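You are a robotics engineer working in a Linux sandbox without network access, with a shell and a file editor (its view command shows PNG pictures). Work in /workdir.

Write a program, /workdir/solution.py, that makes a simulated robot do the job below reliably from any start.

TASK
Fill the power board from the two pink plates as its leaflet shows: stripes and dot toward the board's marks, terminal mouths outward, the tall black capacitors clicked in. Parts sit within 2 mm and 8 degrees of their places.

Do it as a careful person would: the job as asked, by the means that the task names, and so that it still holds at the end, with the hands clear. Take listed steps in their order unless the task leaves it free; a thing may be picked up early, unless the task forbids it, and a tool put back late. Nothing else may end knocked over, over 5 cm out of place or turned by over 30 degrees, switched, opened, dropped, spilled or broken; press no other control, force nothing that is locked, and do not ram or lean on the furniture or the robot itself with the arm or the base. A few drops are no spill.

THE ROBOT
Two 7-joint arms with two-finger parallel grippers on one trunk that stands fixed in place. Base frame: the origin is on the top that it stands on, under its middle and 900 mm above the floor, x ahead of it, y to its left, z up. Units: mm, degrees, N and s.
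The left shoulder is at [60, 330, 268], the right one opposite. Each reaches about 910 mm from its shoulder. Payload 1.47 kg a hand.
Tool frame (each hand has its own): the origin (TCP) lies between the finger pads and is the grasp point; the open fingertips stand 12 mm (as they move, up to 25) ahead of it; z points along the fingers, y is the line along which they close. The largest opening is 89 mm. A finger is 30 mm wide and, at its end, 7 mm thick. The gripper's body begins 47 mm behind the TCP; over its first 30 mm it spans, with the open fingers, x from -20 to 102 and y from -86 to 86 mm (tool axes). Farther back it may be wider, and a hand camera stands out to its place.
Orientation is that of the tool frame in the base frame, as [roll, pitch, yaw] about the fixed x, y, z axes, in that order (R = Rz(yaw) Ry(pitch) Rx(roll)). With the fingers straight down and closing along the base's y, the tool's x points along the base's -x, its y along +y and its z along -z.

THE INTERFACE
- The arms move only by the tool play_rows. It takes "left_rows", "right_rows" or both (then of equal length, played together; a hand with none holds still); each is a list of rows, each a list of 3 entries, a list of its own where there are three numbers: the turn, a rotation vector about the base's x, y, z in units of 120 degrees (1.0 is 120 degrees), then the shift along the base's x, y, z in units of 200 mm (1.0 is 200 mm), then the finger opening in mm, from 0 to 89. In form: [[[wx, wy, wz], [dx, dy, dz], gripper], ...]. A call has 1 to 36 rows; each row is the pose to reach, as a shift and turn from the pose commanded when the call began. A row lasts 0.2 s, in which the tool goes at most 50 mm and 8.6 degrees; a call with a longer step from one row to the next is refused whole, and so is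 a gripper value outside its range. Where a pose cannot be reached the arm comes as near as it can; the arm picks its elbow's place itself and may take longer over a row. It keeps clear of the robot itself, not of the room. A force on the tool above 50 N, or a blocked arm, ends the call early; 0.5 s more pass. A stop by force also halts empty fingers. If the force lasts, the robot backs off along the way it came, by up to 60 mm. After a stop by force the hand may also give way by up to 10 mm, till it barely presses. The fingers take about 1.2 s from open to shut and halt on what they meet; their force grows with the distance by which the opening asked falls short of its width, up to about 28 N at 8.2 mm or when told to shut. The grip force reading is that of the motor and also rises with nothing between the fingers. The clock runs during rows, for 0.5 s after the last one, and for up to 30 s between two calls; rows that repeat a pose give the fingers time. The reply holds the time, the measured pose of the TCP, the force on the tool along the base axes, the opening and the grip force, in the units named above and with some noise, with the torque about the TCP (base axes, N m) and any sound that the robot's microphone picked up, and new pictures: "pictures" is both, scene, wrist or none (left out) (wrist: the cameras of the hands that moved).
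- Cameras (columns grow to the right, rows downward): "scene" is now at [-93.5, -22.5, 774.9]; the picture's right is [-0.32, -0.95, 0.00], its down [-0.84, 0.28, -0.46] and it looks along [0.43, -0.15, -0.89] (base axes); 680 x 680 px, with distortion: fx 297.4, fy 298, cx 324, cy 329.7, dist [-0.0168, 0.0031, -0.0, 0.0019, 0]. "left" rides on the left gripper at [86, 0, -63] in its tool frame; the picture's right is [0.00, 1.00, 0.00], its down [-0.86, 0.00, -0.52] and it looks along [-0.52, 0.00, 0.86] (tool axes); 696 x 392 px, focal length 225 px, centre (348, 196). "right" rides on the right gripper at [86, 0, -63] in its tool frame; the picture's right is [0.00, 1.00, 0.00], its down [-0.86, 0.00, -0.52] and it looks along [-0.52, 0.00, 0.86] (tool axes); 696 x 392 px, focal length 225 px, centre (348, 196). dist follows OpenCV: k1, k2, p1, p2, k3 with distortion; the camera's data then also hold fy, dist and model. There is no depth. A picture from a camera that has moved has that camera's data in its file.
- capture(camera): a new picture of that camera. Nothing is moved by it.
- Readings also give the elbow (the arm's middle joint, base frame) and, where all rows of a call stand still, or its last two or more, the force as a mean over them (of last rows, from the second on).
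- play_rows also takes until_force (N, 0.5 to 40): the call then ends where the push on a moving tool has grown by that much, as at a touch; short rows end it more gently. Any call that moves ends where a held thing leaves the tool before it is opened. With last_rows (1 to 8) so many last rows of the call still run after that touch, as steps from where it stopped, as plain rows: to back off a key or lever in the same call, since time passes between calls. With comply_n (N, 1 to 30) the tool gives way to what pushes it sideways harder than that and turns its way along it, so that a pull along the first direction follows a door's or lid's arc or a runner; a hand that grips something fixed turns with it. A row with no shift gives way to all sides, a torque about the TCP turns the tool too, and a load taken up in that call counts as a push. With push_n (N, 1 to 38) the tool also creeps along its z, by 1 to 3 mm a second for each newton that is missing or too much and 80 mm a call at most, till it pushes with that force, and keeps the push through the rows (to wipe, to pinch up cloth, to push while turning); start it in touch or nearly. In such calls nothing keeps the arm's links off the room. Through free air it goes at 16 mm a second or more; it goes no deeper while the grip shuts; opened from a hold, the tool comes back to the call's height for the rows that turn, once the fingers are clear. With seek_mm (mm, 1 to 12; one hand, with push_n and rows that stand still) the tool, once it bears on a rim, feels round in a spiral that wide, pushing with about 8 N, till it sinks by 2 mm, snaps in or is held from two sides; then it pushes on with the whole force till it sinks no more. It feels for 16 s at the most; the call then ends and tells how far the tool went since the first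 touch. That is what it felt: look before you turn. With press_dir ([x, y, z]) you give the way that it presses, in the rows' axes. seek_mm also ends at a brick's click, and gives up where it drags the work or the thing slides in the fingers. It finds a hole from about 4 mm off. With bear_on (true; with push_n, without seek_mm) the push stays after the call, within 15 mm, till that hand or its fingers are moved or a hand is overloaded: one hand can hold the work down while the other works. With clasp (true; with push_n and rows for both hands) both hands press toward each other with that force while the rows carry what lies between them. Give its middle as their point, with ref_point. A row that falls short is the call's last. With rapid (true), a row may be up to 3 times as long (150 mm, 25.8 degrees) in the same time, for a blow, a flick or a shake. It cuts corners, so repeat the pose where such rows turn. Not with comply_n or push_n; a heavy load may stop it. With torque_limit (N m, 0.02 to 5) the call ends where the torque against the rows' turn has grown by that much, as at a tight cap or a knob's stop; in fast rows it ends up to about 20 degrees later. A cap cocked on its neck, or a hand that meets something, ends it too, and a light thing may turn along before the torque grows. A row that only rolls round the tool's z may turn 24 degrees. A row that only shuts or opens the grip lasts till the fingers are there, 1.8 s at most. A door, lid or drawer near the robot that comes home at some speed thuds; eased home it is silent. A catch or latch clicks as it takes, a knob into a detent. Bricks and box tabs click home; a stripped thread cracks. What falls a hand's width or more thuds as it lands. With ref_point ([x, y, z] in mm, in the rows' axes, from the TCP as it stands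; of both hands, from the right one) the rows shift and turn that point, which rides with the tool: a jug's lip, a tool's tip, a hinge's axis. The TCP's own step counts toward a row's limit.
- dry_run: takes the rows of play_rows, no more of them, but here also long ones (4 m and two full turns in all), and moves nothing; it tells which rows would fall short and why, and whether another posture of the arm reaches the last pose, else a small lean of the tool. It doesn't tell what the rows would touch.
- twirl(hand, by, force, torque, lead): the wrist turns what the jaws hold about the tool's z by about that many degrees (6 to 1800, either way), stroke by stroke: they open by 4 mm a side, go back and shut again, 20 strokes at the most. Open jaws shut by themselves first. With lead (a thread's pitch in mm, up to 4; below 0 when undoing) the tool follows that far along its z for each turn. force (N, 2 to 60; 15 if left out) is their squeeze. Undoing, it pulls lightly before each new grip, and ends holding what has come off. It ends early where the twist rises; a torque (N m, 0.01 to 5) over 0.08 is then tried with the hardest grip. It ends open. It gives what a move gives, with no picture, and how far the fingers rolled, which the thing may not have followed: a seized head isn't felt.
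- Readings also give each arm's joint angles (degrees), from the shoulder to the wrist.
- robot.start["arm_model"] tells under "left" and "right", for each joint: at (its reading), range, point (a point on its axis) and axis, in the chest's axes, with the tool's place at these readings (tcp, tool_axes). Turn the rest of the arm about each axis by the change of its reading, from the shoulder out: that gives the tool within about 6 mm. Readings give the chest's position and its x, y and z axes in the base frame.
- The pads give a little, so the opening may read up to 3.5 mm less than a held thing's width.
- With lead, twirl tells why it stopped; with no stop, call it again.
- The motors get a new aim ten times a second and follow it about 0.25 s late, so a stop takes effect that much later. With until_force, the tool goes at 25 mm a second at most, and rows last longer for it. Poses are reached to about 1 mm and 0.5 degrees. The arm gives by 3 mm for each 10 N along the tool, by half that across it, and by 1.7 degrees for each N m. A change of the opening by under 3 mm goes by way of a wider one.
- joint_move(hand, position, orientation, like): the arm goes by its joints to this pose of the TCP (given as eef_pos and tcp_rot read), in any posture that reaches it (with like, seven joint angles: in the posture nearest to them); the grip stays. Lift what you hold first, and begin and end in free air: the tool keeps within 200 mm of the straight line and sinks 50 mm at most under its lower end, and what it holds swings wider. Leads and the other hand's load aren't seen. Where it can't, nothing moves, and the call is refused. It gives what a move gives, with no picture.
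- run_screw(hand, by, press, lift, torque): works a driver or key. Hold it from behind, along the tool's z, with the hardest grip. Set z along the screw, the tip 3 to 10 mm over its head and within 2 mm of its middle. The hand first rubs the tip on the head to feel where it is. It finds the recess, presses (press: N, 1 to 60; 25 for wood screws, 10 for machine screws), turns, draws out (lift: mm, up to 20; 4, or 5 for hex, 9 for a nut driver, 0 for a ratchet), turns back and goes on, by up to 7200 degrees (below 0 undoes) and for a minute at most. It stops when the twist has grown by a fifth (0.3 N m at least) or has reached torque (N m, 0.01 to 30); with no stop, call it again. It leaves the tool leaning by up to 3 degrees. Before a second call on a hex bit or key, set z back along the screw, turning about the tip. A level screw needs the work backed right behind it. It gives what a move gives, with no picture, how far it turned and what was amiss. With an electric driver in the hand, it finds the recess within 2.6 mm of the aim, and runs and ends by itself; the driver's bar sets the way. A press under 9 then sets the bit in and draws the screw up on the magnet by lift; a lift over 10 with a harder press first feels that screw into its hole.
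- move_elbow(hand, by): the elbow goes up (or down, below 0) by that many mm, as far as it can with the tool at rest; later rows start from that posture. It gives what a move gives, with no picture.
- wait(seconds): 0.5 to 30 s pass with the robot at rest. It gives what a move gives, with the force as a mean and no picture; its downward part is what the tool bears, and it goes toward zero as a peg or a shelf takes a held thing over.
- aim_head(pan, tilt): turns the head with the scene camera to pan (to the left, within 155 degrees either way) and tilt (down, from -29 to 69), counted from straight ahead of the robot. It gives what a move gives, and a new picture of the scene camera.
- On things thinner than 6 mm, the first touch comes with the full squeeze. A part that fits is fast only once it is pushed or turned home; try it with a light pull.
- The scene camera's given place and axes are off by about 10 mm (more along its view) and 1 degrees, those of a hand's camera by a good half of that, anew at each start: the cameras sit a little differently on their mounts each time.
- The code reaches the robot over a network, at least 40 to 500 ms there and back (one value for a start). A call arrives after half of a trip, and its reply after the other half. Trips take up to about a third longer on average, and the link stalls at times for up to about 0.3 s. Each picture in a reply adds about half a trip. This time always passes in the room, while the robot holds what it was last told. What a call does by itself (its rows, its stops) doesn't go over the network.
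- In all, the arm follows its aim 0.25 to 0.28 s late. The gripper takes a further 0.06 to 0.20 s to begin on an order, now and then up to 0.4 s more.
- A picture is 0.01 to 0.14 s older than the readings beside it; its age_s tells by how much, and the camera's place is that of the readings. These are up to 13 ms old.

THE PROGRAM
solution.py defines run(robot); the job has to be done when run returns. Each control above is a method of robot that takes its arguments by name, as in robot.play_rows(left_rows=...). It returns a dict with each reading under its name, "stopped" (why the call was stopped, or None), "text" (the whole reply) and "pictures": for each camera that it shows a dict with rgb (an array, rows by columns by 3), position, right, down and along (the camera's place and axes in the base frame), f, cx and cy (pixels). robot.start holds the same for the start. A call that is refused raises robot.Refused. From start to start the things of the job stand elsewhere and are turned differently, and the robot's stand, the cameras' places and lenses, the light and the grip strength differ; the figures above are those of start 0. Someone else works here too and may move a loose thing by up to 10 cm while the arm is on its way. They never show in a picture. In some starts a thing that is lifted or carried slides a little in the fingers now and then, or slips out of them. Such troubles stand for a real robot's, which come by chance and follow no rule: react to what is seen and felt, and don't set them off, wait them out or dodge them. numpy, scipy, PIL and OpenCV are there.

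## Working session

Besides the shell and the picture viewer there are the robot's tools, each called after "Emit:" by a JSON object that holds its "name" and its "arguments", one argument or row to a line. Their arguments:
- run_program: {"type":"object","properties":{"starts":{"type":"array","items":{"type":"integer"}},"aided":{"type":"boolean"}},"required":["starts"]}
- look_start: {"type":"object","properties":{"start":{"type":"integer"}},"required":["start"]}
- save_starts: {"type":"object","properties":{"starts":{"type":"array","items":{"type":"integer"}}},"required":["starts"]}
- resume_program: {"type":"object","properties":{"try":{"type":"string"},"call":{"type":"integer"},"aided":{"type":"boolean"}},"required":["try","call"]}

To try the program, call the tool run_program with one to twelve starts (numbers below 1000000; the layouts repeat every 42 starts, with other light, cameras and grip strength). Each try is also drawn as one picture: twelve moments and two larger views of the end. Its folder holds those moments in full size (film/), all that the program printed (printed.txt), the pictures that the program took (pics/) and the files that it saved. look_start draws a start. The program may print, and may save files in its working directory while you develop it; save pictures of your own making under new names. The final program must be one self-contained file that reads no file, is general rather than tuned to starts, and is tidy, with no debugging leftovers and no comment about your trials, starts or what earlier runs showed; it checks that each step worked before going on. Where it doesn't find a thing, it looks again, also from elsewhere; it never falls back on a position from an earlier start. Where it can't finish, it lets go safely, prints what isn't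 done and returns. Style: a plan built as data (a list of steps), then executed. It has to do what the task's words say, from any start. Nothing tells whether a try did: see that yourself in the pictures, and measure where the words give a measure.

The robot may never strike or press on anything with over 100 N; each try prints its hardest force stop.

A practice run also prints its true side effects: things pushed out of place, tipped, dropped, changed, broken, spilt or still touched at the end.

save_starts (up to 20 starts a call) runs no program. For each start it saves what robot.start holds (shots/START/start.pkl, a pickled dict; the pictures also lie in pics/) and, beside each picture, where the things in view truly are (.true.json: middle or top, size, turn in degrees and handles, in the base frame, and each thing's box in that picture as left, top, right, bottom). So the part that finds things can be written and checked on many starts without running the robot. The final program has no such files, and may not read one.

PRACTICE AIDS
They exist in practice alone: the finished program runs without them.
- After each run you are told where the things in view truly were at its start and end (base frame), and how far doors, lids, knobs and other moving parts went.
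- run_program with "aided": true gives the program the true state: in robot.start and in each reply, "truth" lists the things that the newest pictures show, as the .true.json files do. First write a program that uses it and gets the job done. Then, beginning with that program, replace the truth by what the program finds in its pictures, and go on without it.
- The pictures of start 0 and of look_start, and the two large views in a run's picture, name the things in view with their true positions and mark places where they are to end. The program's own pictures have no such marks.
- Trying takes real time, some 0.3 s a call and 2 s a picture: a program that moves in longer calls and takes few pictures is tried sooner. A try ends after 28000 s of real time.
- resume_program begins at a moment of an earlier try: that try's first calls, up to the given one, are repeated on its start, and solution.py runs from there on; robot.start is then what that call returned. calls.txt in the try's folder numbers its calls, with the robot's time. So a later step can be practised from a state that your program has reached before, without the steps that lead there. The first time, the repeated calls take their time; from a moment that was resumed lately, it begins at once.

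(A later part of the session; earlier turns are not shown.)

```bash
cd /workdir && cat src/a_head.py src/b_kin.py src/g_arm.py
```

```text
"""Fill the power board from the two pink plates in the order of its leaflet.

Lengths are in mm, angles in degrees, forces in N. A pose is a pair (position, rotation matrix).
"""
from collections import Counter
from contextlib import contextmanager, suppress
from copy import copy
from dataclasses import dataclass, field, replace
from functools import cached_property, lru_cache
from heapq import heappop, heappush
from itertools import chain, islice, product

import cv2
import numpy as np
from scipy.ndimage import distance_transform_edt
from scipy.optimize import least_squares
from scipy.spatial.transform import Rotation

X, Y, Z = np.eye(3)
BASE = np.zeros(3), np.eye(3)


class Trouble(Exception):
    """A step did not work."""


class NoWay(Trouble):
    """An arm cannot get where it should, and has not tried."""


# ---------------------------------------------------------------- geometry

def rot_z(angle):
    c, s = np.cos(np.radians(angle)), np.sin(np.radians(angle))
    return np.array([[c, -s, 0], [s, c, 0], [0, 0, 1]])


def rot_y(angle):
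    c, s = np.cos(np.radians(angle)), np.sin(np.radians(angle))
    return np.array([[c, 0, s], [0, 1, 0], [-s, 0, c]])


def rot_vec(vector):
    return cv2.Rodrigues(np.radians(np.asarray(vector, float)))[0]


def turn_between(first, second):
    """The rotation vector that takes the first orientation to the second."""
    return Rotation.from_matrix(second @ first.T).as_rotvec(degrees=True)


def angle_between(first, second):
    return length(turn_between(first, second))


def wrap(angle):
    return (np.asarray(angle) + 180) % 360 - 180


def yaw_of(rotation):
    return np.degrees(np.arctan2(rotation[1, 0], rotation[0, 0]))


def compose(outer, inner):
    return outer[0] + outer[1] @ inner[0], outer[1] @ inner[1]


def invert(pose):
    return -pose[1].T @ pose[0], pose[1].T


def shifted(pose, shift):
    return pose[0] + shift, pose[1]


def turned(pose, angle):
    return pose[0], pose[1] @ rot_z(angle)


def to_world(pose, points):
    return np.asarray(points) @ pose[1].T + pose[0]


def to_local(pose, points):
    return (np.asarray(points) - pose[0]) @ pose[1]


def flat_pose(x, y, z, yaw):
    return np.array([x, y, z], float), rot_z(yaw)


def pointing_down(heading, lean=0.0):
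    """Tool orientation whose camera looks toward `heading`; lean > 0 lowers the camera's side."""
    return rot_z(heading) @ rot_y(-lean) @ np.diag([-1.0, 1.0, -1.0])


def length(vector):
    return float(np.linalg.norm(vector))


# ---------------------------------------------------------------- the arms' kinematics

SHOULDER = {"left": np.array([60.0, 330.0, 268.0]), "right": np.array([60.0, -330.0, 268.0])}
JOINT_SIGN = {"left": np.array([-1, 1, -1, 1, -1, 1, -1]), "right": np.ones(7)}
JOINT_LOW = np.array([-175, -116, -175, -3, -175, -95, -175.0])
JOINT_HIGH = np.array([175, 118, 175, 181, 175, 178, 175.0])
UPPER_ARM = np.array([52.5, 0, 293])
FOREARM = np.array([-77.5, 0, 342.5])
WRIST_TO_TCP = np.array([-76, 0, 246.7])
# The right arm works close to its own base, which it reaches only with the wrist turned over.
WRIST_ROLL = {"left": 0.0, "right": -158.0}


def arm_frames(hand, joints):
    """Poses of the shoulder, upper arm, forearm, wrist and tool."""
    q = np.asarray(joints) * JOINT_SIGN[hand]
    shoulder = SHOULDER[hand], rot_z(q[0])
    upper = SHOULDER[hand], shoulder[1] @ rot_y(q[1]) @ rot_z(q[2])
    fore = to_world(upper, UPPER_ARM), upper[1] @ rot_y(q[3])
    wrist = to_world(fore, FOREARM), fore[1] @ rot_z(q[4]) @ rot_y(q[5])
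    return shoulder, upper, fore, wrist, (to_world(wrist, WRIST_TO_TCP), wrist[1] @ rot_z(q[6] + 180))


def tool_pose(hand, joints):
    return arm_frames(hand, joints)[-1]


def turns_about(axis, angles):
    return Rotation.from_rotvec(np.outer(angles, axis), degrees=True).as_matrix()


def solve_joints(hand, pose, last_joints):
    """Rows of all joint angles within the ranges that reach the pose with the last joint at one of the given angles."""
    sign, q7 = JOINT_SIGN[hand], np.repeat(last_joints, 4)
    branch, side = np.resize([1, 1, -1, -1], len(q7)), np.resize([1, -1], len(q7))
    wrist = pose[1] @ turns_about(Z, -180 - q7 * sign[6])
    reach = (pose[0] - SHOULDER[hand]) @ wrist - WRIST_TO_TCP
    upper, fore = length(UPPER_ARM), length(FOREARM)
    bend = (np.sum(reach ** 2, axis=1) - upper ** 2 - fore ** 2) / (2 * upper * fore)
    q4 = np.degrees(np.arccos(bend.clip(-1, 1)) + np.arctan2(*UPPER_ARM[::2]) - np.arctan2(*FOREARM[::2]))
    span = turns_about(Y, -q4) @ UPPER_ARM + FOREARM
    ratio = span[:, 2] / np.hypot(reach[:, 0], reach[:, 2])
    q6 = np.degrees(branch * np.arccos(ratio.clip(-1, 1)) - np.arctan2(reach[:, 0], reach[:, 2]))
    bent = np.einsum("nij,nj->ni", turns_about(Y, q6), reach)
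    q5 = np.degrees(np.arctan2(span[:, 1], span[:, 0]) - np.arctan2(bent[:, 1], bent[:, 0]))
    arm = wrist @ turns_about(Y, -q6) @ turns_about(Z, -q5) @ turns_about(Y, -q4)
    q1, q2, q3 = np.degrees([np.arctan2(side * arm[:, 1, 2], side * arm[:, 0, 2]), side * np.arccos(arm[:, 2, 2].clip(-1, 1)),
                             np.arctan2(side * arm[:, 2, 1], -side * arm[:, 2, 0])])
    joints = wrap(np.c_[q1, q2, q3, q4, q5, q6, q7] * sign)
    joints[:, 3], joints[:, 6] = q4, q7
    return joints[(abs(bend) < 1) & (abs(ratio) < 1) & np.all((joints > JOINT_LOW + 2) & (joints < JOINT_HIGH - 2), axis=1)]


def strain(hand, joints):
    """How awkward a posture is: wrist rolled from how the arm likes it, elbow swung out, joints near their ends."""
    near_limit = np.maximum(0, 18 - np.minimum(joints - JOINT_LOW, JOINT_HIGH - joints))
    return abs(joints[..., 4] - WRIST_ROLL[hand]) / 15 + (joints[..., 2] / 70) ** 2 + near_limit.sum(axis=-1) / 3


def postures(hand, pose, near=None):
    """Distinct postures for a tool pose, first those that are handy and close to the posture `near`."""
    found = solve_joints(hand, pose, np.arange(-164, 165, 4.0))
    found = found[(abs(found[:, 2]) < 110) & (abs(found[:, 0]) < 150) & (abs(found[:, 4] - WRIST_ROLL[hand]) < 150)]
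    found = found[np.argsort(strain(hand, found) + (0 if near is None else abs(found - near)[:, :6].max(axis=1) / 50))]
    while len(found):
        yield found[0]
        found = found[abs(found - found[0]).max(axis=1) > 12]


def follow(hand, joints, pose):
    """The posture that a short straight move from `joints` to the pose ends in, or None."""
    twist = turn_between(tool_pose(hand, joints)[1], pose[1]) @ pose[1][:, 2]
    near = solve_joints(hand, pose, joints[6] + twist * JOINT_SIGN[hand][6] + np.arange(-24, 25, 3))
    best = min(near, key=lambda q: length(q - joints), default=None)
    return best if best is not None and np.abs(best - joints).max() < 60 else None


# ---------------------------------------------------------------- keeping clear of things

def box_points(x, y, z, spacing=14.0):
    """Points on the faces of a box given by three (low, high) ranges."""
    axes = [np.linspace(*ends, int(np.ceil((ends[1] - ends[0]) / spacing)) + 1) for ends in (x, y, z)]
    points = np.array(list(product(*axes)))
    ends = np.array([x, y, z])
    return points[np.any((points == ends[:, 0]) | (points == ends[:, 1]), axis=1)]


def fingertip_reach(opening):
    """How far the fingertips stand ahead of the TCP."""
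    return float(np.interp(opening, [0, 15, 30, 45, 60, 75, 89], [24.8, 25.4, 25, 23.7, 21, 17, 12]))


def finger_boxes(opening):
    """Ranges in the tool frame that the two fingers fill, from their tips back."""
    tip, gap = fingertip_reach(opening), opening / 2
    pieces = ((0, 7, 9, 0), (0, 14, 42, 9), (0, 28, 58, 42), (0, 51, 85, 58))
    return [((-15.5, 15.5), tuple(sorted((side * (gap + inner), side * (gap + outer)))), (tip - back, tip - front))
            for inner, outer, back, front in pieces for side in (1, -1)]


HAND_BODY = np.vstack([box_points((-22, 22), (-50, 50), (-80, -47)),
                       box_points((-37, 37), (-50, 50), (-160, -110)),
                       box_points((-59, -30), (-18, 18), (-127, -82)),
                       box_points((72, 100), (-18, 18), (-100, -55)),
                       box_points((100, 112), (-18, 18), (-100, -70))])


@lru_cache(maxsize=None)
def finger_points(opening):
    return np.vstack([box_points(*ranges, spacing=6.0 if k < 4 else 14.0)
                      for k, ranges in enumerate(finger_boxes(opening))])


def box_distance(points, ranges):
    x, y, z = (np.abs(points[..., axis] - (low + high) / 2) - (high - low) / 2 for axis, (low, high) in enumerate(ranges))
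    outside = np.sqrt(np.maximum(x, 0) ** 2 + np.maximum(y, 0) ** 2 + np.maximum(z, 0) ** 2)
    return outside + np.minimum(np.maximum(np.maximum(x, y), z), 0)


def rod_distance(points, first, second, radius):
    axis = np.subtract(second, first)
    share = np.clip((points - first) @ axis / (axis @ axis), 0, 1)
    return np.linalg.norm(points - first - share[:, None] * axis, axis=-1) - radius


@dataclass
class Block:
    """A box, or the cylinder within it."""
    pose: tuple
    ranges: tuple
    round: bool = False

    def distance(self, points):
        local = to_local(self.pose, points)
        if self.round:
            local = np.stack([np.hypot(local[..., 0], local[..., 1]), 0 * local[..., 1], local[..., 2]], axis=-1)
        return box_distance(local, self.ranges)


def gap(blocks, points):
    """The least distance from any of the blocks, for each set of points; more than 10 mm counts as 10."""
    low, high = (np.array([end(points[..., axis]) for axis in range(3)]) for end in (np.min, np.max))
    middle, reach = (low + high) / 2, length(high - low) / 2 + 10
    gaps = [block.distance(points).min(axis=-1) for block in blocks if block.distance(middle) < reach]
    return np.min(gaps + [np.full(points.shape[:-2], 10.0)], axis=0)


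def distance_from(blocks, points):
    return np.min([block.distance(points) for block in blocks], axis=0)


def hand_points(opening, load=None):
    return np.vstack([HAND_BODY, finger_points(round(opening))] + ([] if load is None else [load]))


def link_spheres(hand, joints):
    """Middles and radii of spheres round the wrist, and last four round the forearm."""
    fore, wrist = arm_frames(hand, joints)[2:4]
    middles = np.vstack([to_world(wrist, [(0, -15, 0), (0, 35, 0), (0, -35, 0), (-76, 0, 0), (-76, 0, 60)]),
                         to_world(fore, [(0, 0, 0), (-77.5, 0, 90), (-77.5, 0, 180), (-77.5, 0, 260)])])
    return middles, np.array([52, 45, 45, 45, 40, 70, 52, 50, 50])


def arm_clearance(hand, joints, opening, load, furniture):
    """The least distance of the hand, its load and the forearm from furniture and from the robot's own body."""
    shoulder, upper, _, _, tool = arm_frames(hand, joints)
    middles, radii = link_spheres(hand, joints)
    points = np.vstack([to_world(tool, hand_points(opening, load)), middles])
    radii = np.r_[np.zeros(len(points) - len(radii)), radii]
    rods = [(top * (1, 1, 0), top) for top in SHOULDER.values()]
    rods += [to_world(shoulder, [(0, -45, 0), (0, 45, 0)]), to_world(upper, [(0, 0, 0), (0, 0, 200)])]
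    body = np.min([rod_distance(points[:-4], *rod, 64) for rod in rods], axis=0)
    return min((distance_from(furniture, points) - radii).min(), (body - radii[:-4]).min())


def link_gap(hand, joints, blocks):
    middles, radii = link_spheres(hand, joints)
    return (distance_from(blocks, middles) - radii).min()


TALLEST_THING = 60.0
BENCH_TOP = [Block(BASE, ((-300, 1000), (-1000, 1000), (-50, TALLEST_THING)))]
LEEWAY = 7.0


@dataclass
class Course:
    """An arm's moves by its joints, with the fingers' opening and its load's points, past furniture and over blocks."""
    hand: str
    opening: float
    load: np.ndarray
    furniture: list
    blocks: list

    def leeway(self, joints):
        points = to_world(tool_pose(self.hand, joints), hand_points(self.opening, self.load))
        low = points[points[:, 2] < max(TALLEST_THING + 30, points[:, 2].min() + 1)]
        return min(gap(self.blocks, low), link_gap(self.hand, joints, self.blocks),
                   arm_clearance(self.hand, joints, self.opening, self.load, self.furniture) - 5)

    def is_free(self, start, goal):
        """Whether a direct move comes hardly nearer to anything than its ends are."""
        first, last = (self.leeway(joints) - 2.5 for joints in (start, goal))
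        stretch = length(tool_pose(self.hand, goal)[0] - tool_pose(self.hand, start)[0])
        shares = np.linspace(0, 1, int(max(np.abs(goal - start).max() / 6, stretch / 14)) + 3)[1:-1]
        return all(self.leeway(start + share * (goal - start)) >= min(LEEWAY, first + 40 * share, last + 40 * (1 - share))
                   for share in sorted(shares, key=lambda share: abs(share - 0.5)))

    def by_ways(self, start, goal):
        """Postures near the direct way, higher or nearer to the bench's open middle, each with a cost."""
        heights = [tool_pose(self.hand, joints)[0][2] for joints in (start, goal)]
        for share in np.linspace(0, 1, 5):
            joints = start + share * (goal - start)
            place, rotation = tool_pose(self.hand, joints)
            place[2] = np.interp(share, (0, 1), heights)
            outward = (place - SHOULDER[self.hand]) * (1, 1, 0)
            outward *= 300 / length(outward) - 1
            ahead = X * (290 - place[0])
            for shift, rise in product((0 * Z, ahead / 2, ahead, outward / 3, outward), (3, 15, 40, 100, 190)):
                via = follow(self.hand, joints, (place + shift + Z * rise, rotation))
                if via is not None and self.leeway(via) > LEEWAY:
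                    yield via, 20 + (rise + length(shift) / 3) * (0.3 if self.load is None else 1)

    def route(self, start, goal):
        """Postures to pass on a short, low and free way from one posture to another, or None."""
        if self.is_free(start, goal):
            return [goal]
        nodes, tolls = zip((start, 0), (goal, 0), *self.by_ways(start, goal))
        queue, reached = [(0.0, 0.0, [0])], set()
        while queue and len(reached) < 40:
            _, cost, path = heappop(queue)
            last = path[-1]
            if last in reached or (last and not self.is_free(nodes[path[-2]], nodes[last])):
                continue
            if last == 1:
                return [nodes[index] for index in path[1:]]
            reached.add(last)
            for index in set(range(len(nodes))) - reached if len(path) < 5 else ():
                more = cost + tolls[index] + length(nodes[index] - nodes[last]) / 2
                heappush(queue, (more + 0.6 * length(goal - nodes[index]), more, path + [index]))
        return None


def split_leg(hand, start, goal):
    """Cut a move by the joints into pieces in which the tool stays near a straight line."""
    places = np.array([tool_pose(hand, start + share * (goal - start))[0] for share in np.linspace(0, 1, 7)])
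    stray = rod_distance(places, places[0], places[-1] + 1e-3, 0).max()
    sink = min(places[0, 2], places[-1, 2]) - places[:, 2].min()
    if stray < 90 and sink < 20 and np.abs(goal - start)[:6].max() < 120:
        return [goal]
    middle = (start + goal) / 2
    return split_leg(hand, start, middle) + split_leg(hand, middle, goal)


# ---------------------------------------------------------------- moving an arm

WIDE_OPEN = 88.0
PINS_FREE = 11.0


def lift_offset(rotation, height, slant):
    """Straight up till the pins are free, and from there on either so or, with `slant`, back along the fingers."""
    return Z * height + slant * max(0, height - PINS_FREE) * rotation[:, 2] / min(rotation[2, 2], -0.6) * (1, 1, 0)


class Arm:
    """One arm: its latest readings, the pose last commanded, and its camera."""

    def __init__(self, robot, hand, furniture):
        self.robot, self.hand, self.furniture, self.camera = robot, hand, furniture, Camera()
        self.read(robot.start)
        self.aim, self.grip = self.pose, WIDE_OPEN
        self.load, self.sounds = None, []

    def call(self, control, **arguments):
        try:
            reply = getattr(self.robot, control)(**arguments)
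        except self.robot.Refused as refusal:
            raise NoWay(f"the {self.hand} arm refused ({refusal})") from refusal
        self.sounds += (reply.get("heard") or "").replace(",", " ").split()
        return reply

    def read(self, reply):
        def value(name):
            return np.array(reply[f"{self.hand}_{name}"], float)

        self.reply = reply
        self.pose = value("eef_pos"), Rotation.from_euler("xyz", value("tcp_rot"), degrees=True).as_matrix()
        self.joints, self.opening = value("joint angles"), float(value("grip_width"))
        self.force = value("wrist_force")

    def rows_to(self, pose, grip, step):
        shift, turn = pose[0] - self.aim[0], turn_between(self.aim[1], pose[1])
        count = int(np.clip(np.ceil(max(length(shift) / step, length(turn) / 6)), 1, 30))
        return [[(turn * k / count / 120).tolist(), (shift * k / count / 200).tolist(), float(grip)]
                for k in range(1, count + 1)]

    def move(self, pose=None, grip=None, step=20.0, rest=0, **options):
        """Go straight to the pose, `step` mm a row, and rest there for some rows; gives why it stopped, or None."""
        pose, self.grip = self.aim if pose is None else pose, self.grip if grip is None else grip
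        rows = self.rows_to(pose, self.grip, step)
        self.read(self.call("play_rows", **{f"{self.hand}_rows": rows + rows[-1:] * rest}, **options))
        stopped, way = self.reply["stopped"], pose[0] - self.aim[0]
        if stopped and "row's line" in stopped and length(way) > 0.01:
            self.aim = self.aim[0] + way * ((self.pose[0] - self.aim[0]) @ way) / (way @ way), pose[1]
        elif stopped or "measured one" in self.reply["text"]:
            self.aim = self.pose
        else:
            self.aim = pose
        return stopped

    def glide(self, pose, **options):
        """A straight move through free air that has to arrive."""
        stopped = self.move(pose, **options)
        if stopped or length(self.pose[0] - pose[0]) > 6:
            raise Trouble(f"the {self.hand} arm did not arrive ({stopped or 'it fell short'})")

    def swing(self, pose, joints):
        angles = Rotation.from_matrix(pose[1]).as_euler("xyz", degrees=True)
        self.read(self.call("joint_move", hand=self.hand, position=pose[0].tolist(), orientation=angles.tolist(),
                            like=joints.tolist()))
        self.aim = self.pose if self.reply["stopped"] else pose
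        return self.reply["stopped"]

    def relax(self):
        """Make the pose that the tool has the commanded one."""
        try:
            self.swing(self.pose, self.joints)
        except NoWay:
            self.aim = self.pose

    def rise(self, level=TALLEST_THING + 10):
        """Back away till hand and load are over that level: upward, and along the fingers if furniture is in the way."""
        self.relax()
        start, points = self.aim, to_world(self.aim, hand_points(self.opening, self.load))
        height = level - points[:, 2].min()
        if height > 0:
            ends = [lift_offset(start[1], height, slant) for slant in (False, True)]
            self.move(shifted(start, Z * min(height, PINS_FREE)), step=4)
            end = max(ends, key=lambda shift: gap(self.furniture, points + shift))
            self.move(shifted(start, end), step=12)

    def course(self, blocks):
        return Course(self.hand, self.opening, self.load, self.furniture, blocks)

    def travel(self, choices, blocks=BENCH_TOP):
        """Go to one of the postures by the joints, on a way that is clear of the furniture and the blocks."""
        for goal in islice(choices, 4):
            stops = self.course(blocks).route(self.joints, goal)
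            try:
                for stop in stops or ():
                    for joints in split_leg(self.hand, self.joints, stop):
                        if self.swing(tool_pose(self.hand, joints), joints):
                            raise Trouble(f"the {self.hand} arm was stopped on its way ({self.reply['stopped']})")
            except NoWay:
                continue
            if stops:
                return
        raise NoWay(f"the {self.hand} arm has no free way")

    def go_to(self, pose):
        course = self.course(BENCH_TOP)
        self.travel(joints for joints in postures(self.hand, pose, self.joints) if course.leeway(joints) > 2)

    def look(self):
        picture = self.call("capture", camera=self.hand)["pictures"][self.hand]
        return View(picture, self.pose, self.opening, self.camera)

    def look_at(self, target, distance, heading, lean):
        """Take a picture with the target in the middle of it."""
        rotation = pointing_down(heading, lean)
        self.go_to((target - rotation @ (CAMERA_MOUNT[0] + CAMERA_MOUNT[1][:, 2] * distance), rotation))
        return self.look()
```

```bash
cd /workdir && cat src/h_hold.py src/i_bench.py
```

```text
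# ---------------------------------------------------------------- choosing how to hold a part

HOVER = 60.0
FINGER_PLAYS = (4.0, 2.0)


def block_of(part):
    return Block(part.pose, part.kind.ranges - [(0, 0), (0, 0), (PIN_LENGTH, 0)], part.kind.round)


@dataclass
class Room:
    """What a hand has to mind: furniture, surfaces, things on them, and (hand, tool pose) pairs that failed."""
    furniture: list
    floors: list
    things: list
    barred: list


@dataclass
class Hold:
    """A way to hold a part: the tool's pose in the part's frame, and the fingers' width on it and when open."""
    tool: tuple
    width: float
    opening: float
    cost: float
    rough: bool = False     # not on two flat faces


@dataclass
class Lump:
    """All that matters of a thing for choosing a hold."""
    hull: np.ndarray
    spans: dict
    round: bool = False


@dataclass
class Way:
    """A free way down to a tool pose, along the fingers or not, and the arm's posture where it begins."""
    slant: bool
    joints: np.ndarray
    cost: float


@dataclass
class Move:
    """A hand that takes a part from one pose to another with one hold."""
    hand: str
    hold: Hold
    start: tuple
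    target: tuple
    cost: float


def tilt_cost(rotation, up):
    """How far the tool is from pointing down; the hand can lean farther with its camera on the high side."""
    x, y, z = up @ rotation
    lean, tilt = np.degrees([np.arctan2(-x, -z), np.arcsin(np.clip(y, -1, 1))])
    return abs(lean) / 20 + abs(tilt) / 10 if -67 < lean < 37 and abs(tilt) < 32 else np.inf


def tool_turns(kind, ups):
    """The tool's orientations in the part's frame that suit it with either direction on top, the best first."""
    spans = list(kind.spans.items())
    for up in ups:
        if kind.round and abs(up[2]) < 0.7:
            spans = [(np.degrees(np.arctan2(up[1], up[0])) + 90 + roll, kind.spans[0]) for roll in (0, 15, -15, 30, -30)]
            break
    turns = []
    for (rank, (closing, span)), side, lean in product(enumerate(spans), (90, -90), range(-180, 180, 5)):
        rotation = pointing_down(closing + side, lean)
        turns.append((rank / (2 if kind.round else 1) + sum(tilt_cost(rotation, up) for up in ups), span, rotation))
    return sorted((turn for turn in turns if turn[0] < np.inf), key=lambda turn: turn[0])


@lru_cache(maxsize=None)
def fingertip_points(width, opening):
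    points = np.vstack([finger_points(round(width)), finger_points(round(opening))])
    return points[points[:, 2] > fingertip_reach(width) - 30]


def holds_with(span, rotation, ends, room):
    """Holds with the tool turned so, that leave the fingers room at both ends: the best, and one to either side."""
    across = np.cross(Z, rotation[:, 1])
    face = np.array([a * across + z * Z for a, z in product(np.linspace(-span.half, span.half, 9),
                                                            np.linspace(span.low, span.high, 13))]) @ rotation
    middle = face.mean(axis=0)
    xs, zs = (axis.ravel() for axis in np.meshgrid(np.arange(-21, 22, 3), np.arange(-15, 24)))
    tips = middle + np.c_[xs, 0 * xs, zs]
    behind = tips[:, None] - face
    share = np.mean((np.abs(behind[..., 0]) < 14.5) & (behind[..., 2] > 0.4) & (behind[..., 2] < 40), axis=1)
    costs = 6 * (share.max() - share) + np.abs(xs) / 7 + zs / 50
    places = (tips - Z * fingertip_reach(span.width)) @ rotation.T
    for play in FINGER_PLAYS:
        opening, free = span.width + 2 * play, np.where(share > 0.17, 10.0, 0.0)
        for thinning, end in product((9, 1), ends):
            usable = free > 1.1
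            if usable.any():
                points = places[usable, None] + fingertip_points(span.width, opening)[::thinning] @ rotation.T
                free[usable] = np.minimum(free[usable], gap(room.floors + room.things, to_world(end, points)))
                if span.wider:
                    free[usable] *= box_distance(points, span.wider).min(axis=1) > 0.5
        total = np.where(free > 1.1, costs + np.maximum(0, 3 - free) / 2 + (FINGER_PLAYS[0] - play), np.inf)
        best = {np.argmin(np.where(side, total, np.inf)) for side in (True, xs > 5, xs < -5)}
        holds = [Hold((places[k], rotation), span.width, opening, total[k]) for k in best if total[k] < np.inf]
        if holds:
            return sorted(holds, key=lambda hold: hold.cost)
    return []


def carrying_height(points, blocks):
    """How far a hand's load has to rise to be free of the blocks round it, and no farther."""
    around = np.vstack([points + shift for shift in np.c_[disc(28, sides=8), np.zeros(8)]])
    return next((height for height in range(24, int(HOVER), 3) if gap(blocks, around + Z * height) > 9), HOVER)


def ways_to(hand, tool, opening, load, room, near=None, arriving=True, height=HOVER, strict=True):
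    """Free ways down to a tool pose from that height over it; a move that is under way is not held to the full margins."""
    if strict and any(hand == other and length(tool[0] - pose[0]) < 10 and angle_between(tool[1], pose[1]) < 12
                      for other, pose in room.barred):
        return
    near_things, near_furniture = (0.7, 5) if strict else (-1.5, 2)
    points, cargo = to_world(tool, hand_points(opening)), to_world(tool, load)

    def is_clear(joints):
        return arm_clearance(hand, joints, opening, load, room.furniture) > near_furniture

    for slant in (False, True) if tool[1][2, 2] > -0.995 else (False,):
        hover = lift_offset(tool[1], height, slant)
        offsets = np.array([0 * Z, Z * PINS_FREE / 2, *np.linspace(Z * PINS_FREE, hover, 6)])[:, None]
        if gap(room.furniture, np.vstack([points, points + hover])) < near_furniture:
            continue
        space = gap(room.floors + room.things, points + offsets).min()
        if arriving or slant:
            space = min(space, gap(room.things, cargo + offsets[0 if arriving else 3:]).min())
        for upper in postures(hand, shifted(tool, hover), near) if space > near_things else ():
            lower = follow(hand, upper, tool) if is_clear(upper) else None
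            if lower is not None and is_clear(lower) and link_gap(hand, lower, room.floors + room.things) > near_furniture:
                yield Way(slant, upper, strain(hand, upper))


def best_move(kind, starts, targets, room, hands, limit=np.inf):
    """The best way to take a part from one of `starts` to one of `targets` that costs less than `limit`, or None.

    Either list holds poses that are alike for the fingers, with the same side on top.
    """
    def first_way(hand, hold, poses, near, arriving):
        load = to_local(hold.tool, kind.hull)
        ways = ((pose, way) for pose in poses
                for way in ways_to(hand, compose(pose, hold.tool), hold.opening, load, room, near, arriving))
        return next(ways, (None, None))

    best, ends = None, (starts[0], targets[0])
    for turn_cost, span, rotation in tool_turns(kind, [end[1][2] for end in ends]):
        if turn_cost > limit:
            break
        for hold, (order, hand) in product(holds_with(span, rotation, ends, room), enumerate(hands)):
            least = turn_cost + hold.cost + 4 * order
            if least > limit or (len(starts) > len(targets) and not first_way(hand, hold, targets, None, True)[1]):
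                continue
            start, first = first_way(hand, hold, starts, None, False)
            target, last = first_way(hand, hold, targets, first.joints, True) if first else (None, None)
            if last:
                cost = least + (first.cost + last.cost) / 2 + np.abs(first.joints - last.joints).max() / 150
                if best is None or cost < best.cost:
                    best, limit = Move(hand, hold, start, target, cost), min(limit, cost - 2, least + 2)
    return best


# ---------------------------------------------------------------- knowing where things are

PLATE_HEIGHT = 12.0
TABLE = Block(BASE, ((-300, 1000), (-1000, 1000), (-50, 0)))
MAST = [Block(BASE, ((-70, 102), (-30, 30), (60, 112))), Block(BASE, ((-50, 75), (-60, 60), (0, 60))),
        Block(flat_pose(10, 0, 0, 0), ((-38, 38), (-38, 38), (0, 900)), round=True)]
UNSEEN = Block(BASE, ((385, 900), (-900, 900), (0, 240)))
# From the table's corner: the shelf's side wall and board, what lies on it and under it, and a row of spare parts.
SHELF = (((498, 900), (527, 548), (0, 227)), ((499, 900), (548, 1500), (136, 157)),
         ((570, 900), (548, 1500), (157, 200)), ((565, 900), (548, 1500), (0, 45)))
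SPARES = ((355, 415), (875, 1500), (0, 50))
LEAFLET = ((0, 100), (-260, 250), (0, 310))
# The pallet in the board's frame: its slab, and the rails and clamps on it.
PALLET = ((-129, 129), (-98, 98), (-BOARD_HEIGHT, 0))
PALLET_RIMS = ([((u - 5, u + 5), (-98, 98), (-BOARD_HEIGHT, 6)) for u in (-124, 124)]
               + [((u - 7, u + 7), (v - 5, v + 5), (0, 7)) for u, v in product((-114, 114), (-46, 31))])
PARKED = {"left": (np.array([300.0, 500, 280]), pointing_down(-90)),
          "right": (np.array([210.0, -590, 260]), pointing_down(-60))}
# Viewpoints: where to aim from the thing's middle, the distance, the heading and the lean.
BENCH_VIEWS = (((290, -130), 340, 0, -28), ((270, -200), 340, 90, -28), ((290, -60), 340, 0, -28),
               ((270, -300), 340, 0, -28), ((270, -130), 340, -90, -28))
CORNER_VIEWS = (((140, -150), 340, 0, -28), ((150, -130), 350, 10, -25), ((130, -170), 330, -10, -28))
BOARD_VIEWS = (((0, 0), 220, 0, -20), ((25, 55), 170, 90, -10), ((-25, -55), 165, -100, -5), ((-45, 45), 175, 160, -10),
               ((-30, -40), 150, 0, 0), ((0, 0), 170, 45, 0), ((0, 0), 170, -45, 0), ((0, 0), 200, 130, -15))
PLATE_VIEWS = (((0, 0), 185, 0, -25), ((0, 0), 175, 120, -5), ((0, 0), 175, -120, -5), ((0, 0), 175, 60, -5),
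               ((0, 0), 175, -60, -5), ((0, 0), 175, 180, -5))
CLOSE_VIEWS = (((0, 0), 165, 0, -25), ((0, 0), 150, 120, 0), ((0, 0), 150, -120, 0), ((0, 0), 150, 50, 0),
               ((0, 0), 150, -50, 0), ((0, 0), 150, 180, 0), ((0, 0), 160, 0, 15), ((0, 0), 170, 90, -25),
               ((0, 0), 170, -90, -25), ((0, 0), 210, 25, 20), ((0, 0), 210, -25, 20))
WIDE_VIEWS = {"left": (((290, -130), 340, 0, -28), ((290, 50), 340, 0, -28)),
              "right": (((290, -130), 340, 0, -28), ((290, -330), 340, 0, -28))}
BOARD_DOUBT = np.array([2, 2, 0.3, 0.02, 0.02, 0.7])


def move_along(parts, floor, pose):
    """Enter that the parts on a floor have moved with it, as it has got that pose."""
    for part in parts:
        if floor.distance(part.middle * (1, 1, 0) + Z * 5) < 0:
            part.pose = compose(pose, compose(invert(floor.pose), part.pose))


def like(pose, earlier):
    """A rectangle's pose, turned by half a turn if that brings it nearer to the earlier one."""
    return turned(pose, 180 * (angle_between(pose[1], earlier[1]) > 90))


class Bench:
    """The work place: the arms, the board, the plates with their holes, and the parts."""

    def __init__(self, robot):
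        self.furniture, self.table = MAST + [UNSEEN], None
        self.arms = {hand: Arm(robot, hand, self.furniture) for hand in PARKED}
        self.working, self.calibrated = None, set()
        self.board = self.board_patch = None
        self.plate_patches, self.plates, self.holes = {}, {}, {}
        self.parts, self.barred = [], []
        self.first_views, self.first_poses = {}, []
        self.in_doubt, self.checked, self.searches = False, False, Counter()

    # ------------------------------------------------------------ the books

    def others(self, *parts):
        return [other for other in self.parts if other not in parts]

    def forget(self, part):
        self.parts = self.others(part)

    def missing(self):
        known = Counter(part.kind for part in self.parts)
        return [kind for kind in KINDS for _ in kind.places[known[kind]:]]

    def is_set(self, place):
        return any(part.place == place for part in self.parts)

    def seats(self, kind, place):
        return [compose(self.board, flat_pose(*place, 0, turn)) for turn in ((0, 180) if kind.two_way else (0,))]

    def place_of(self, kind, pose):
        """The place on the board on which a part with that pose sits as it should, or None."""
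        return next((place for place in kind.places for seat in self.seats(kind, place)
                     if length(pose[0] - seat[0]) < 2.4 and angle_between(pose[1], seat[1]) < 6), None)

    def free_holes(self, kind):
        """The poses in which a part of that kind stands in holes of the plates that are empty."""
        return [hole.pose for hole in chain(*self.holes.values())
                if hole.kind is kind and all(length(part.pose[0] - hole.pose[0]) > 12 for part in self.parts)]

    def is_in_holes(self, pose):
        """Whether a part with that pose stands flat on the board or a plate, its pins sunk."""
        level = self.on_floor(pose[0])[2]
        return level > 0 and abs(pose[0][2] - level) < 2 and pose[1][2, 2] > 0.995

    def floors(self):
        return [TABLE, Block(self.board, PALLET), *self.plates.values()]

    def on_floor(self, points):
        """The points under or over these that lie on the table, the board or a plate."""
        spots = points * (1.0, 1.0, 0.0)
        for floor in self.floors()[1:]:
            spots[..., 2] = np.where(floor.distance(spots + Z * 5) < 0, floor.pose[0][2], spots[..., 2])
        return spots

    def open_spots(self, step):
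        """Spots all over the bench, but for the furniture and the spare parts."""
        spots = self.on_floor(grid(250, 460, step).reshape(-1, 3) + (275, -130, 0))
        on_table = to_local(self.table, spots)[:, :2].min(axis=1) > 0
        return spots[on_table & (distance_from(self.furniture + [Block(self.table, SPARES)], spots + Z * 5) > 3)]

    def room(self, *but):
        things = [block_of(part) for part in self.others(*but)] + [Block(self.board, ranges) for ranges in PALLET_RIMS]
        return Room(self.furniture, self.floors(), things + [Block(self.table, SPARES)], self.barred)

    def skyline(self, *but):
        """What a carried part has to pass over; all of the board counts as high as the tallest thing on it."""
        room = self.room(*but)
        tallest = max([6] + [part.kind.ranges[2, 1] for part in self.others(*but) if part.place])
        return room.floors + room.things + [Block(self.board, ((-110, 110), (-80, 80), (0, tallest)))]

    def hands_for(self, spot):
        return ("left", "right") if spot[1] > self.board[0][1] else ("right", "left")

    def move_board(self, board):
        if self.board:
            move_along(self.parts, Block(self.board, PALLET), board)
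        self.board = board

    def move_plate(self, side, pose):
        move_along(self.parts + self.holes[side], self.plates[side], pose)
        self.plates[side].pose = pose

    # ------------------------------------------------------------ the arms

    def clear_start(self):
        """Bring the left hand out from over the shelf, and both hands to the sides."""
        left = self.arms["left"]
        left.glide(shifted(left.aim, Z * max(0, 310 - left.aim[0][2])), step=45)
        left.glide((np.array([330.0, 0, 330]), left.aim[1]), step=45)
        for hand, arm in self.arms.items():
            arm.go_to(PARKED[hand])
        self.working = self.arms["right"]

    def park(self):
        if self.working:
            self.working.go_to(PARKED[self.working.hand])
            self.working = None

    def back_off(self):
        """After a trouble: take the working hand up, and trust nothing till it has been seen again."""
        self.in_doubt = True
        if self.working:
            with suppress(Trouble):
                self.working.rise()

    def use(self, hand):
        """Give the bench to that arm, with its camera calibrated."""
        if self.working is not self.arms[hand]:
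            self.park()
            self.working = self.arms[hand]
        if hand not in self.calibrated:
            self.calibrate()
        return self.working

    def views(self, middle, viewpoints):
        """Pictures of a spot from one viewpoint after another, leaving out those that the arm cannot take."""
        arm = self.working or self.use("right")
        if arm.load is None and arm.grip < WIDE_OPEN:
            arm.move(grip=WIDE_OPEN)
        for aim, distance, heading, lean in viewpoints:
            try:
                yield arm.look_at(middle + np.r_[aim, 0], distance, heading, lean)
            except NoWay:
                continue

    # ------------------------------------------------------------ looking

    def overview(self):
        """Find roughly where the board and the two plates lie."""
        for view in self.views(Z * PLATE_HEIGHT, BENCH_VIEWS):
            boards = patches(view, view.greenish, BOARD_HEIGHT, 9000)
            plates = patches(view, view.pinkish, PLATE_HEIGHT, 9000)
            if boards and len(plates) >= 2:
                self.board_patch = boards[0]
                self.plate_patches = dict(zip(PARKED, sorted(plates[:2], key=lambda patch: -patch[0][1])))
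                return view
        raise Trouble("the board and the two pink plates were not all seen")

    def look_round(self):
        """Find the things on the bench, and the furniture: roughly, and exactly once the camera is calibrated."""
        overview, corner = self.overview(), next(self.views(0 * Z, CORNER_VIEWS), None)
        if corner is None:
            raise Trouble("the table's corner could not be looked at")
        self.place_furniture(overview, corner, 20)
        self.use("right")
        self.place_furniture(overview, corner, 1.5)

    def place_furniture(self, overview, corner, slack):
        self.table = find_table(corner)
        foot, heading = find_leaflet(overview, self.table)
        pieces = [(self.table, ranges) for ranges in SHELF] + [((foot, heading @ rot_y(30)), LEAFLET)]
        self.furniture[:] = MAST + [Block(pose, np.add(ranges, (-slack, slack))) for pose, ranges in pieces]

    def calibrate(self):
        """Learn from the board's pads how the working hand's camera sits, and where the board is."""
        arm = self.working
        for _ in range(3):
            sightings = []
            for view in self.views(self.board_patch[0], BOARD_VIEWS):
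                rough = spot_board(view, BOARD_HEIGHT)
                if rough:
                    board = rough
                    sightings.append((view, *find_pads(view, rough)))
                if len(sightings) == 5:
                    break
            if len(sightings) >= 3:
                board, misfit = calibrate(arm.camera, sightings, board)
                if misfit < 0.4:
                    self.move_board(board)
                    self.calibrated.add(arm.hand)
                    return
            arm.camera.error = np.zeros(7)
            self.overview()
        raise Trouble("the board's pads were not seen well enough")

    def survey(self, side):
        """Find the parts that stand in the plate on that side, and which way round each is."""
        self.use(side)
        viewing = self.views(self.plate_patches[side][0], PLATE_VIEWS)
        views = list(islice(viewing, 3))
        pose, half = plate_outline(views, self.plate_patches[side][0])
        self.plates[side] = Block(pose, ((-half[0], half[0]), (-half[1], half[1]), (-PLATE_HEIGHT, 0)))
        places = to_world(pose, grid(*half - 5, 3).reshape(-1, 3))
        while True:
            parts = find_parts(views, places, self.missing())
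            measures = [measure_standing(views, part, [other for other in parts if other is not part]) for part in parts]
            for part, (_, margin) in zip(parts, measures):
                part.sure = margin > 40
            parts = [part for part, (share, _) in zip(parts, measures) if share > 0.5]
            view = not all(part.sure for part in parts) and next(viewing, None)
            if not view:
                break
            views.append(view)
        self.parts += parts
        self.holes[side] = [Part(part.kind, part.pose) for part in parts]
        self.in_doubt = bool(self.missing())

    def wide_views(self, hand):
        self.use(hand)
        return [(viewpoint, view) for viewpoint in WIDE_VIEWS[hand] for view in self.views(Z * PLATE_HEIGHT, [viewpoint])]

    def remember(self):
        """Keep pictures of the whole bench, to tell later what has come to lie on it."""
        self.first_views = {(hand, viewpoint): view for hand in PARKED for viewpoint, view in self.wide_views(hand)}
        self.first_poses = [floor.pose for floor in self.floors()]

    def follow_board(self, view, near=None):
        """Bring the board's pose up to date from a picture, by its pads or else by the parts set on it."""
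        start = near or self.board
        board = track_board(view, start)
        fitted = [part for part in self.parts if part.place]
        if board is None and len(fitted) > 3:
            solids = [solid.placed(compose(invert(self.board), part.pose)) for part in fitted for solid in part.solids]
            pose, share = fit_part([view], Assembly(solids, flat_pose(*start[0][:2], BOARD_HEIGHT, yaw_of(start[1]))),
                                   BOARD_DOUBT, self.others(*fitted))
            board = flat_pose(*pose[0], yaw_of(pose[1])) if share > 0.55 else None
        if board is not None:
            self.move_board(board)
        return board is not None
```

```bash
cd /workdir && cat src/i_stock.py src/j_carry.py
```

```text
# ---------------------------------------------------------------- taking stock

NUDGED = np.array([2, 2, 0.3, 0.5, 0.5, 6])


def find_board(bench, views):
    """Bring the board's pose up to date, however far it has been moved."""
    patch = like(bench.board_patch, bench.board)
    guesses = chain(((view, bench.board) for view in views), ((view, spot_board(view, BOARD_HEIGHT)) for view in views),
                    ((views[0], shifted(patch, shift)) for shift in sorted(grid(8, 8, 4).reshape(-1, 3), key=length)))
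    if not views or not any(guess and bench.follow_board(view, guess) for view, guess in guesses):
        raise Trouble("the board was not found again")
    bench.follow_board(views[0])


def is_there(views, part, others):
    """Whether the pictures show the part about where it is thought to be; if so, its pose is brought up to date."""
    pose, share = fit_part(views, part, NUDGED, others, np.eye(3))
    there = length(pose[0] - part.pose[0]) < 4 and is_shown(views, Part(part.kind, pose), share, others)
    if there:
        part.pose = pose
    return there


def check_parts(bench, views, floor):
    """Strike off the parts on a floor that the pictures do not bear out, and give them."""
    parts = [part for part in bench.parts if floor.distance(part.middle * (1, 1, 0) + Z * 5) < 0]
    lost = [part for part in parts if not is_there(views, part, bench.others(part))
            or part.place and part.place != bench.place_of(part.kind, part.pose)]
    bench.parts = bench.others(*lost)
    return lost


def check_board(bench):
    views = list(islice(bench.views(bench.board_patch[0], BOARD_VIEWS), 5))
    find_board(bench, views)
    return check_parts(bench, views, Block(bench.board, PALLET))


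def check_plate(bench, side):
    plate, patch = bench.plates[side], bench.plate_patches[side]
    empty = all(plate.distance(part.middle) > 30 for part in bench.parts)
    if empty and length(patch[0] - plate.pose[0]) < 12:
        return []
    bench.use(side)
    views = list(islice(bench.views(patch[0], PLATE_VIEWS), 3))
    pose = like(plate_outline(views, patch[0])[0], plate.pose)
    if length(pose[0] - plate.pose[0]) > 3 or angle_between(pose[1], plate.pose[1]) > 2:
        bench.move_plate(side, pose)
    return check_parts(bench, views, plate)


def enter(bench, views, part):
    """Enter a part that has been recognised, and whether it sits in holes."""
    if part.pose[1][2, 2] > 0.995:
        origin = bench.on_floor(part.pose[0]) if bench.is_in_holes(part.pose) else part.pose[0]
        part.pose = flat_pose(*origin, yaw_of(part.pose[1]))
        measure_standing(views, part, bench.parts)
        part.sure, part.place = True, bench.place_of(part.kind, part.pose)
    bench.parts.append(part)


def examine(bench, kind, spot):
    """Look for a part about a spot from close by, and from more sides if that is not clear; gives whether it is there."""
    turn = bench.searches[kind] * 3 % len(CLOSE_VIEWS)
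    for hand in bench.hands_for(spot):
        bench.use(hand)
        viewing = bench.views(spot + Z * 10, CLOSE_VIEWS[turn:] + CLOSE_VIEWS[:turn])
        views = list(islice(viewing, 3))
        if len(views) > 1:
            break
    part, quality = recognise(views, kind, spot, bench.parts) if views else (None, 0)
    if quality > 0.3 and (quality < 1.15 or not part.sure):
        views += islice(viewing, 3)
        part, quality = recognise(views, kind, bench.on_floor(part.middle), bench.parts)
    found = quality > max(0.6, 0.9 - 0.12 * bench.searches[kind])
    if found:
        enter(bench, views, part)
    return found


def guesses(bench, kind, leads):
    """Spots at which a missing part may be: where one was, where the bench looks other than at first, and elsewhere."""
    def best_in(views):
        found = [guess for view in views for guess in islice(likely_spots(view, kind, bench.open_spots(4)), 3)]
        return [spot for _, spot in sorted(found, key=lambda guess: -guess[0])[:4 + bench.searches[kind]]]

    yield from (bench.on_floor(part.middle) for part in leads if part.kind is kind)
    moves, views = list(zip(bench.floors(), bench.first_poses))[1:], []
    for hand in sorted(PARKED, key=lambda hand: hand != bench.working.hand):
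        pairs = [(view, bench.first_views.get((hand, viewpoint), view)) for viewpoint, view in bench.wide_views(hand)]
        yield from best_in(what_is_new(view, first, moves, bench.parts) for view, first in pairs)
        views += [view for view, _ in pairs]
    yield from best_in(without(view, bench.parts) for view in views)


def search(bench, kind, leads):
    tried = []
    for spot in guesses(bench, kind, leads):
        if all(length(spot - other) > 16 for other in tried):
            tried.append(spot)
            if examine(bench, kind, spot):
                return
    bench.searches[kind] += 1


def take_stock(bench):
    """See anew where the board, the plates and the parts are, and search for those that are not where they were."""
    bench.overview()
    leads = [part for part in bench.parts if not bench.is_in_holes(part.pose)]
    bench.parts = bench.others(*leads)
    leads += check_board(bench)
    for side in sorted(bench.plates, key=lambda side: side != bench.working.hand):
        leads += check_plate(bench, side)
    for kind in bench.missing():
        search(bench, kind, leads)
    bench.in_doubt, bench.checked = False, True


# ---------------------------------------------------------------- carrying a part

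# How far a part may be from where it is thought to sit in the fingers: across them, along their closing, and upward.
GRIPPED = np.array([2, 1, 0.05, 0.1, 0.1, 5])
CARRIED = np.array([0.5, 0.5, 0.05, 0.3, 0.6, 1.5])
SLID = np.array([0.15, 0.3, 4, 0.3, 1.2, 1.5])


class Carry:
    """One move of a part: the hand takes it, brings it over its target, lowers it and lets go."""

    def __init__(self, bench, part, move):
        self.bench, self.part, self.kind, self.hold = bench, part, part.kind, move.hold
        self.aim_at(move.target)
        self.arm = bench.use(move.hand)
        self.held, self.slant, self.share = invert(move.hold.tool), False, 0.0

    def run(self):
        self.bench.checked = False
        try:
            self.take()
            self.deliver()
        except Trouble:
            self.give_up()
            raise

    def aim_at(self, pose):
        self.place = self.bench.place_of(self.kind, pose)
        self.goal = compose(invert(self.bench.board), pose) if self.place else pose

    @property
    def target(self):
        return compose(self.bench.board, self.goal) if self.place else self.goal

    def tool_for(self, pose):
        return compose(pose, invert(self.held))

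    def height(self):
        """Of the held part over its target."""
        return compose(self.arm.pose, self.held)[0][2] - self.target[0][2]

    def is_holding(self):
        return self.arm.load is not None and abs(self.arm.opening - self.hold.width) < 3

    def low_height(self, pose):
        return carrying_height(to_world(pose, self.kind.hull), self.bench.skyline(self.part))

    @contextmanager
    def trying(self, pose):
        """If what is done within fails, this hand is not to come to a part at that pose in the same way again."""
        try:
            yield
        except Trouble:
            if self.arm.load is None or self.is_holding():
                self.bench.barred.append((self.arm.hand, compose(pose, self.hold.tool)))
            raise

    def hover_over(self, pose):
        """Go to where a free way down begins that brings the hand to the part at that pose."""
        loaded = self.arm.load is not None
        ways = ways_to(self.arm.hand, self.tool_for(pose), self.hold.opening, to_world(self.held, self.kind.hull),
                       self.bench.room(self.part), self.arm.joints, loaded, self.low_height(pose) if loaded else HOVER,
                       strict=False)
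        with self.trying(pose):
            way = next(ways, None)
            if way is None:
                raise NoWay(f"there is no room for the hand at the {self.kind.name}")
            self.slant = way.slant
            self.arm.travel(chain([way.joints], (other.joints for other in ways if other.slant == way.slant)),
                            self.bench.skyline(self.part) if loaded else BENCH_TOP)

    def lift(self, height):
        start = self.arm.aim
        self.arm.glide(shifted(start, Z * PINS_FREE), step=4)
        self.arm.glide(shifted(start, lift_offset(start[1], height, self.slant)), step=15)

    def measure_held(self, view, doubt=CARRIED):
        """See how the part sits in the fingers; it is taken to have slid only if it does not fit as it was."""
        if not self.is_holding():
            raise Trouble(f"the {self.kind.name} is not between the fingers")
        closing = view.tool[1][:, 1]
        across = np.cross(closing, Z) / length(np.cross(closing, Z))
        part, axes = Part(self.kind, compose(view.tool, self.held)), np.c_[across, closing, np.cross(across, closing)]
        pose, share = fit_part([view], part, doubt, self.bench.others(self.part), axes)
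        if doubt is CARRIED and (length(pose[0] - part.pose[0]) > 1.5 or share < self.share - 0.12):
            slid = fit_part([view], part, SLID, self.bench.others(self.part), axes)
            pose, share = slid if slid[1] > share - 0.03 else (pose, share)
        if share < self.share - 0.4:
            raise Trouble(f"the {self.kind.name} has turned in the fingers")
        if share > 0.45:
            self.held, self.share = compose(invert(view.tool), pose), share
            self.arm.load = to_world(self.held, self.kind.hull)

    def find_from_above(self, view):
        """Whether the part shows where it is thought to be; if its edges are clear, they give its pose."""
        others = self.bench.others(self.part)
        pose, share = fit_part([view], self.part, STANDING, others, np.eye(3))
        if length(pose[0] - self.part.pose[0]) > (4 if share > 0.6 else 8):
            return False
        shown = is_shown([view], Part(self.kind, pose), share, others)
        if shown and share > 0.6:
            self.part.pose = pose
        return shown

    def take(self):
        arm, part = self.arm, self.part
        arm.move(grip=self.hold.opening)
        self.hover_over(part.pose)
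        if not self.find_from_above(arm.look()):
            raise Trouble(f"the {self.kind.name} is not where it was")
        tool = self.tool_for(part.pose)
        with self.trying(part.pose):
            arm.glide(shifted(tool, Z * PINS_FREE), step=12, until_force=10)
            arm.glide(tool, step=4, until_force=10)
            arm.move(grip=0, rest=2)
            if self.hold.rough and arm.opening > self.hold.width / 3:
                self.hold = replace(self.hold, width=arm.opening)
            if abs(arm.opening - self.hold.width) > 3:
                arm.move(grip=self.hold.opening, rest=1)
                raise Trouble(f"the fingers did not get hold of the {self.kind.name}")
        part.place, self.held = None, compose(invert(arm.pose), part.pose)
        arm.load = to_world(self.held, self.kind.hull)
        self.measure_held(arm.look(), GRIPPED)
        self.lift(self.low_height(part.pose))
        self.measure_held(arm.look())

    def line_up(self, height, twist=0.0):
        """Bring the part to that height right over its target, by a new picture of both."""
        view = self.arm.look()
        self.measure_held(view)
        if self.place and not self.bench.follow_board(view) and self.height() > 20:
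            raise Trouble("the board is not where it was")
        self.arm.glide(shifted(self.tool_for(turned(self.target, twist)), Z * height), step=12, until_force=10)

    def press(self):
        self.arm.move(shifted(self.arm.aim, -Z * (self.height() + 4)), step=1.5, until_force=6)

    def push_in(self):
        """Lower the pins to their holes and feel for them; gives whether they went in."""
        arm = self.arm
        arm.sounds.clear()
        self.press()
        if self.is_holding() and 1.5 < self.height() < PIN_LENGTH - 1:
            self.press()
        if self.is_holding() and self.height() > 3.2:
            arm.move(rest=3, push_n=12, seek_mm=4, press_dir=[0, 0, -1])
            arm.relax()
        if self.is_holding() and self.height() < 4.5 and self.awaits_click():
            arm.move(rest=8, push_n=25, press_dir=[0, 0, -1])
            arm.relax()
        return self.is_holding() and self.height() < 3.2 and (not self.awaits_click() or self.is_fast())

    def awaits_click(self):
        catches = [sound for sound in self.arm.sounds if sound in ("snap", "pop")]
        return self.kind.clicks and self.place is not None and catches[-1:] != ["snap"]

    def is_fast(self):
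        """Whether the part stays where it is against a light pull."""
        start = self.arm.aim
        stopped = self.arm.move(shifted(start, Z * 4), step=0.7, until_force=2.5)
        fast = bool(stopped) and self.arm.force[2] < -1.5
        self.arm.move(start, step=2, until_force=6)
        return fast

    def insert(self):
        for twist in (0, 0, 7, -7, 14, -14) if self.kind.round else (0, 0, 2, -2):
            self.line_up(PIN_LENGTH + 2.2, twist)
            if self.push_in():
                return
            self.arm.glide(shifted(self.arm.aim, Z * (PINS_FREE + 3 - self.height())), step=4)
        raise Trouble(f"the {self.kind.name} does not go into its holes")

    def deliver(self):
        self.hover_over(self.target)
        self.line_up(PINS_FREE)
        with self.trying(self.target):
            if self.bench.is_in_holes(self.target):
                self.insert()
            else:
                self.put_down(PINS_FREE + 6)
        self.let_go()

    def put_down(self, depth):
        self.arm.move(shifted(self.arm.aim, -Z * depth), step=max(1.5, depth / 30), until_force=4)

    def let_go(self):
        """Open, draw back, and see how the part has been left."""
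        arm, bench, part = self.arm, self.bench, self.part
        drag = (compose(arm.pose, self.held)[0] - self.target[0]) * (1, 1, 0)
        arm.move(grip=self.hold.opening, rest=1)
        arm.load = None
        bench.forget(part)
        self.lift(HOVER)
        if self.place:
            view = arm.look()
            if not bench.follow_board(view):
                bench.follow_board(view, shifted(bench.board, drag))
            part.pose = self.target
            if not self.find_from_above(view):
                raise Trouble(f"the {self.kind.name} did not stay as it was put")
            part.place = bench.place_of(self.kind, part.pose)
            bench.parts.append(part)
        elif not examine(bench, self.kind, bench.on_floor(to_world(self.target, self.kind.middle))):
            raise Trouble(f"the {self.kind.name} did not stay as it was put")

    def give_up(self):
        """Leave nothing in the hand: bring the part back, or else set it down where it is."""
        arm = self.arm
        if self.is_holding():
            with suppress(Trouble):
                arm.rise(self.low_height(self.part.pose) + 20)
                self.aim_at(self.part.pose)
                self.deliver()
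        if arm.load is not None:
            self.bench.forget(self.part)
            if arm.opening > 4:
                arm.relax()
                self.put_down(to_world(arm.pose, hand_points(arm.opening))[:, 2].min() - 1)
                arm.move(grip=min(arm.opening + 10, WIDE_OPEN), rest=2)
            arm.load = None
```

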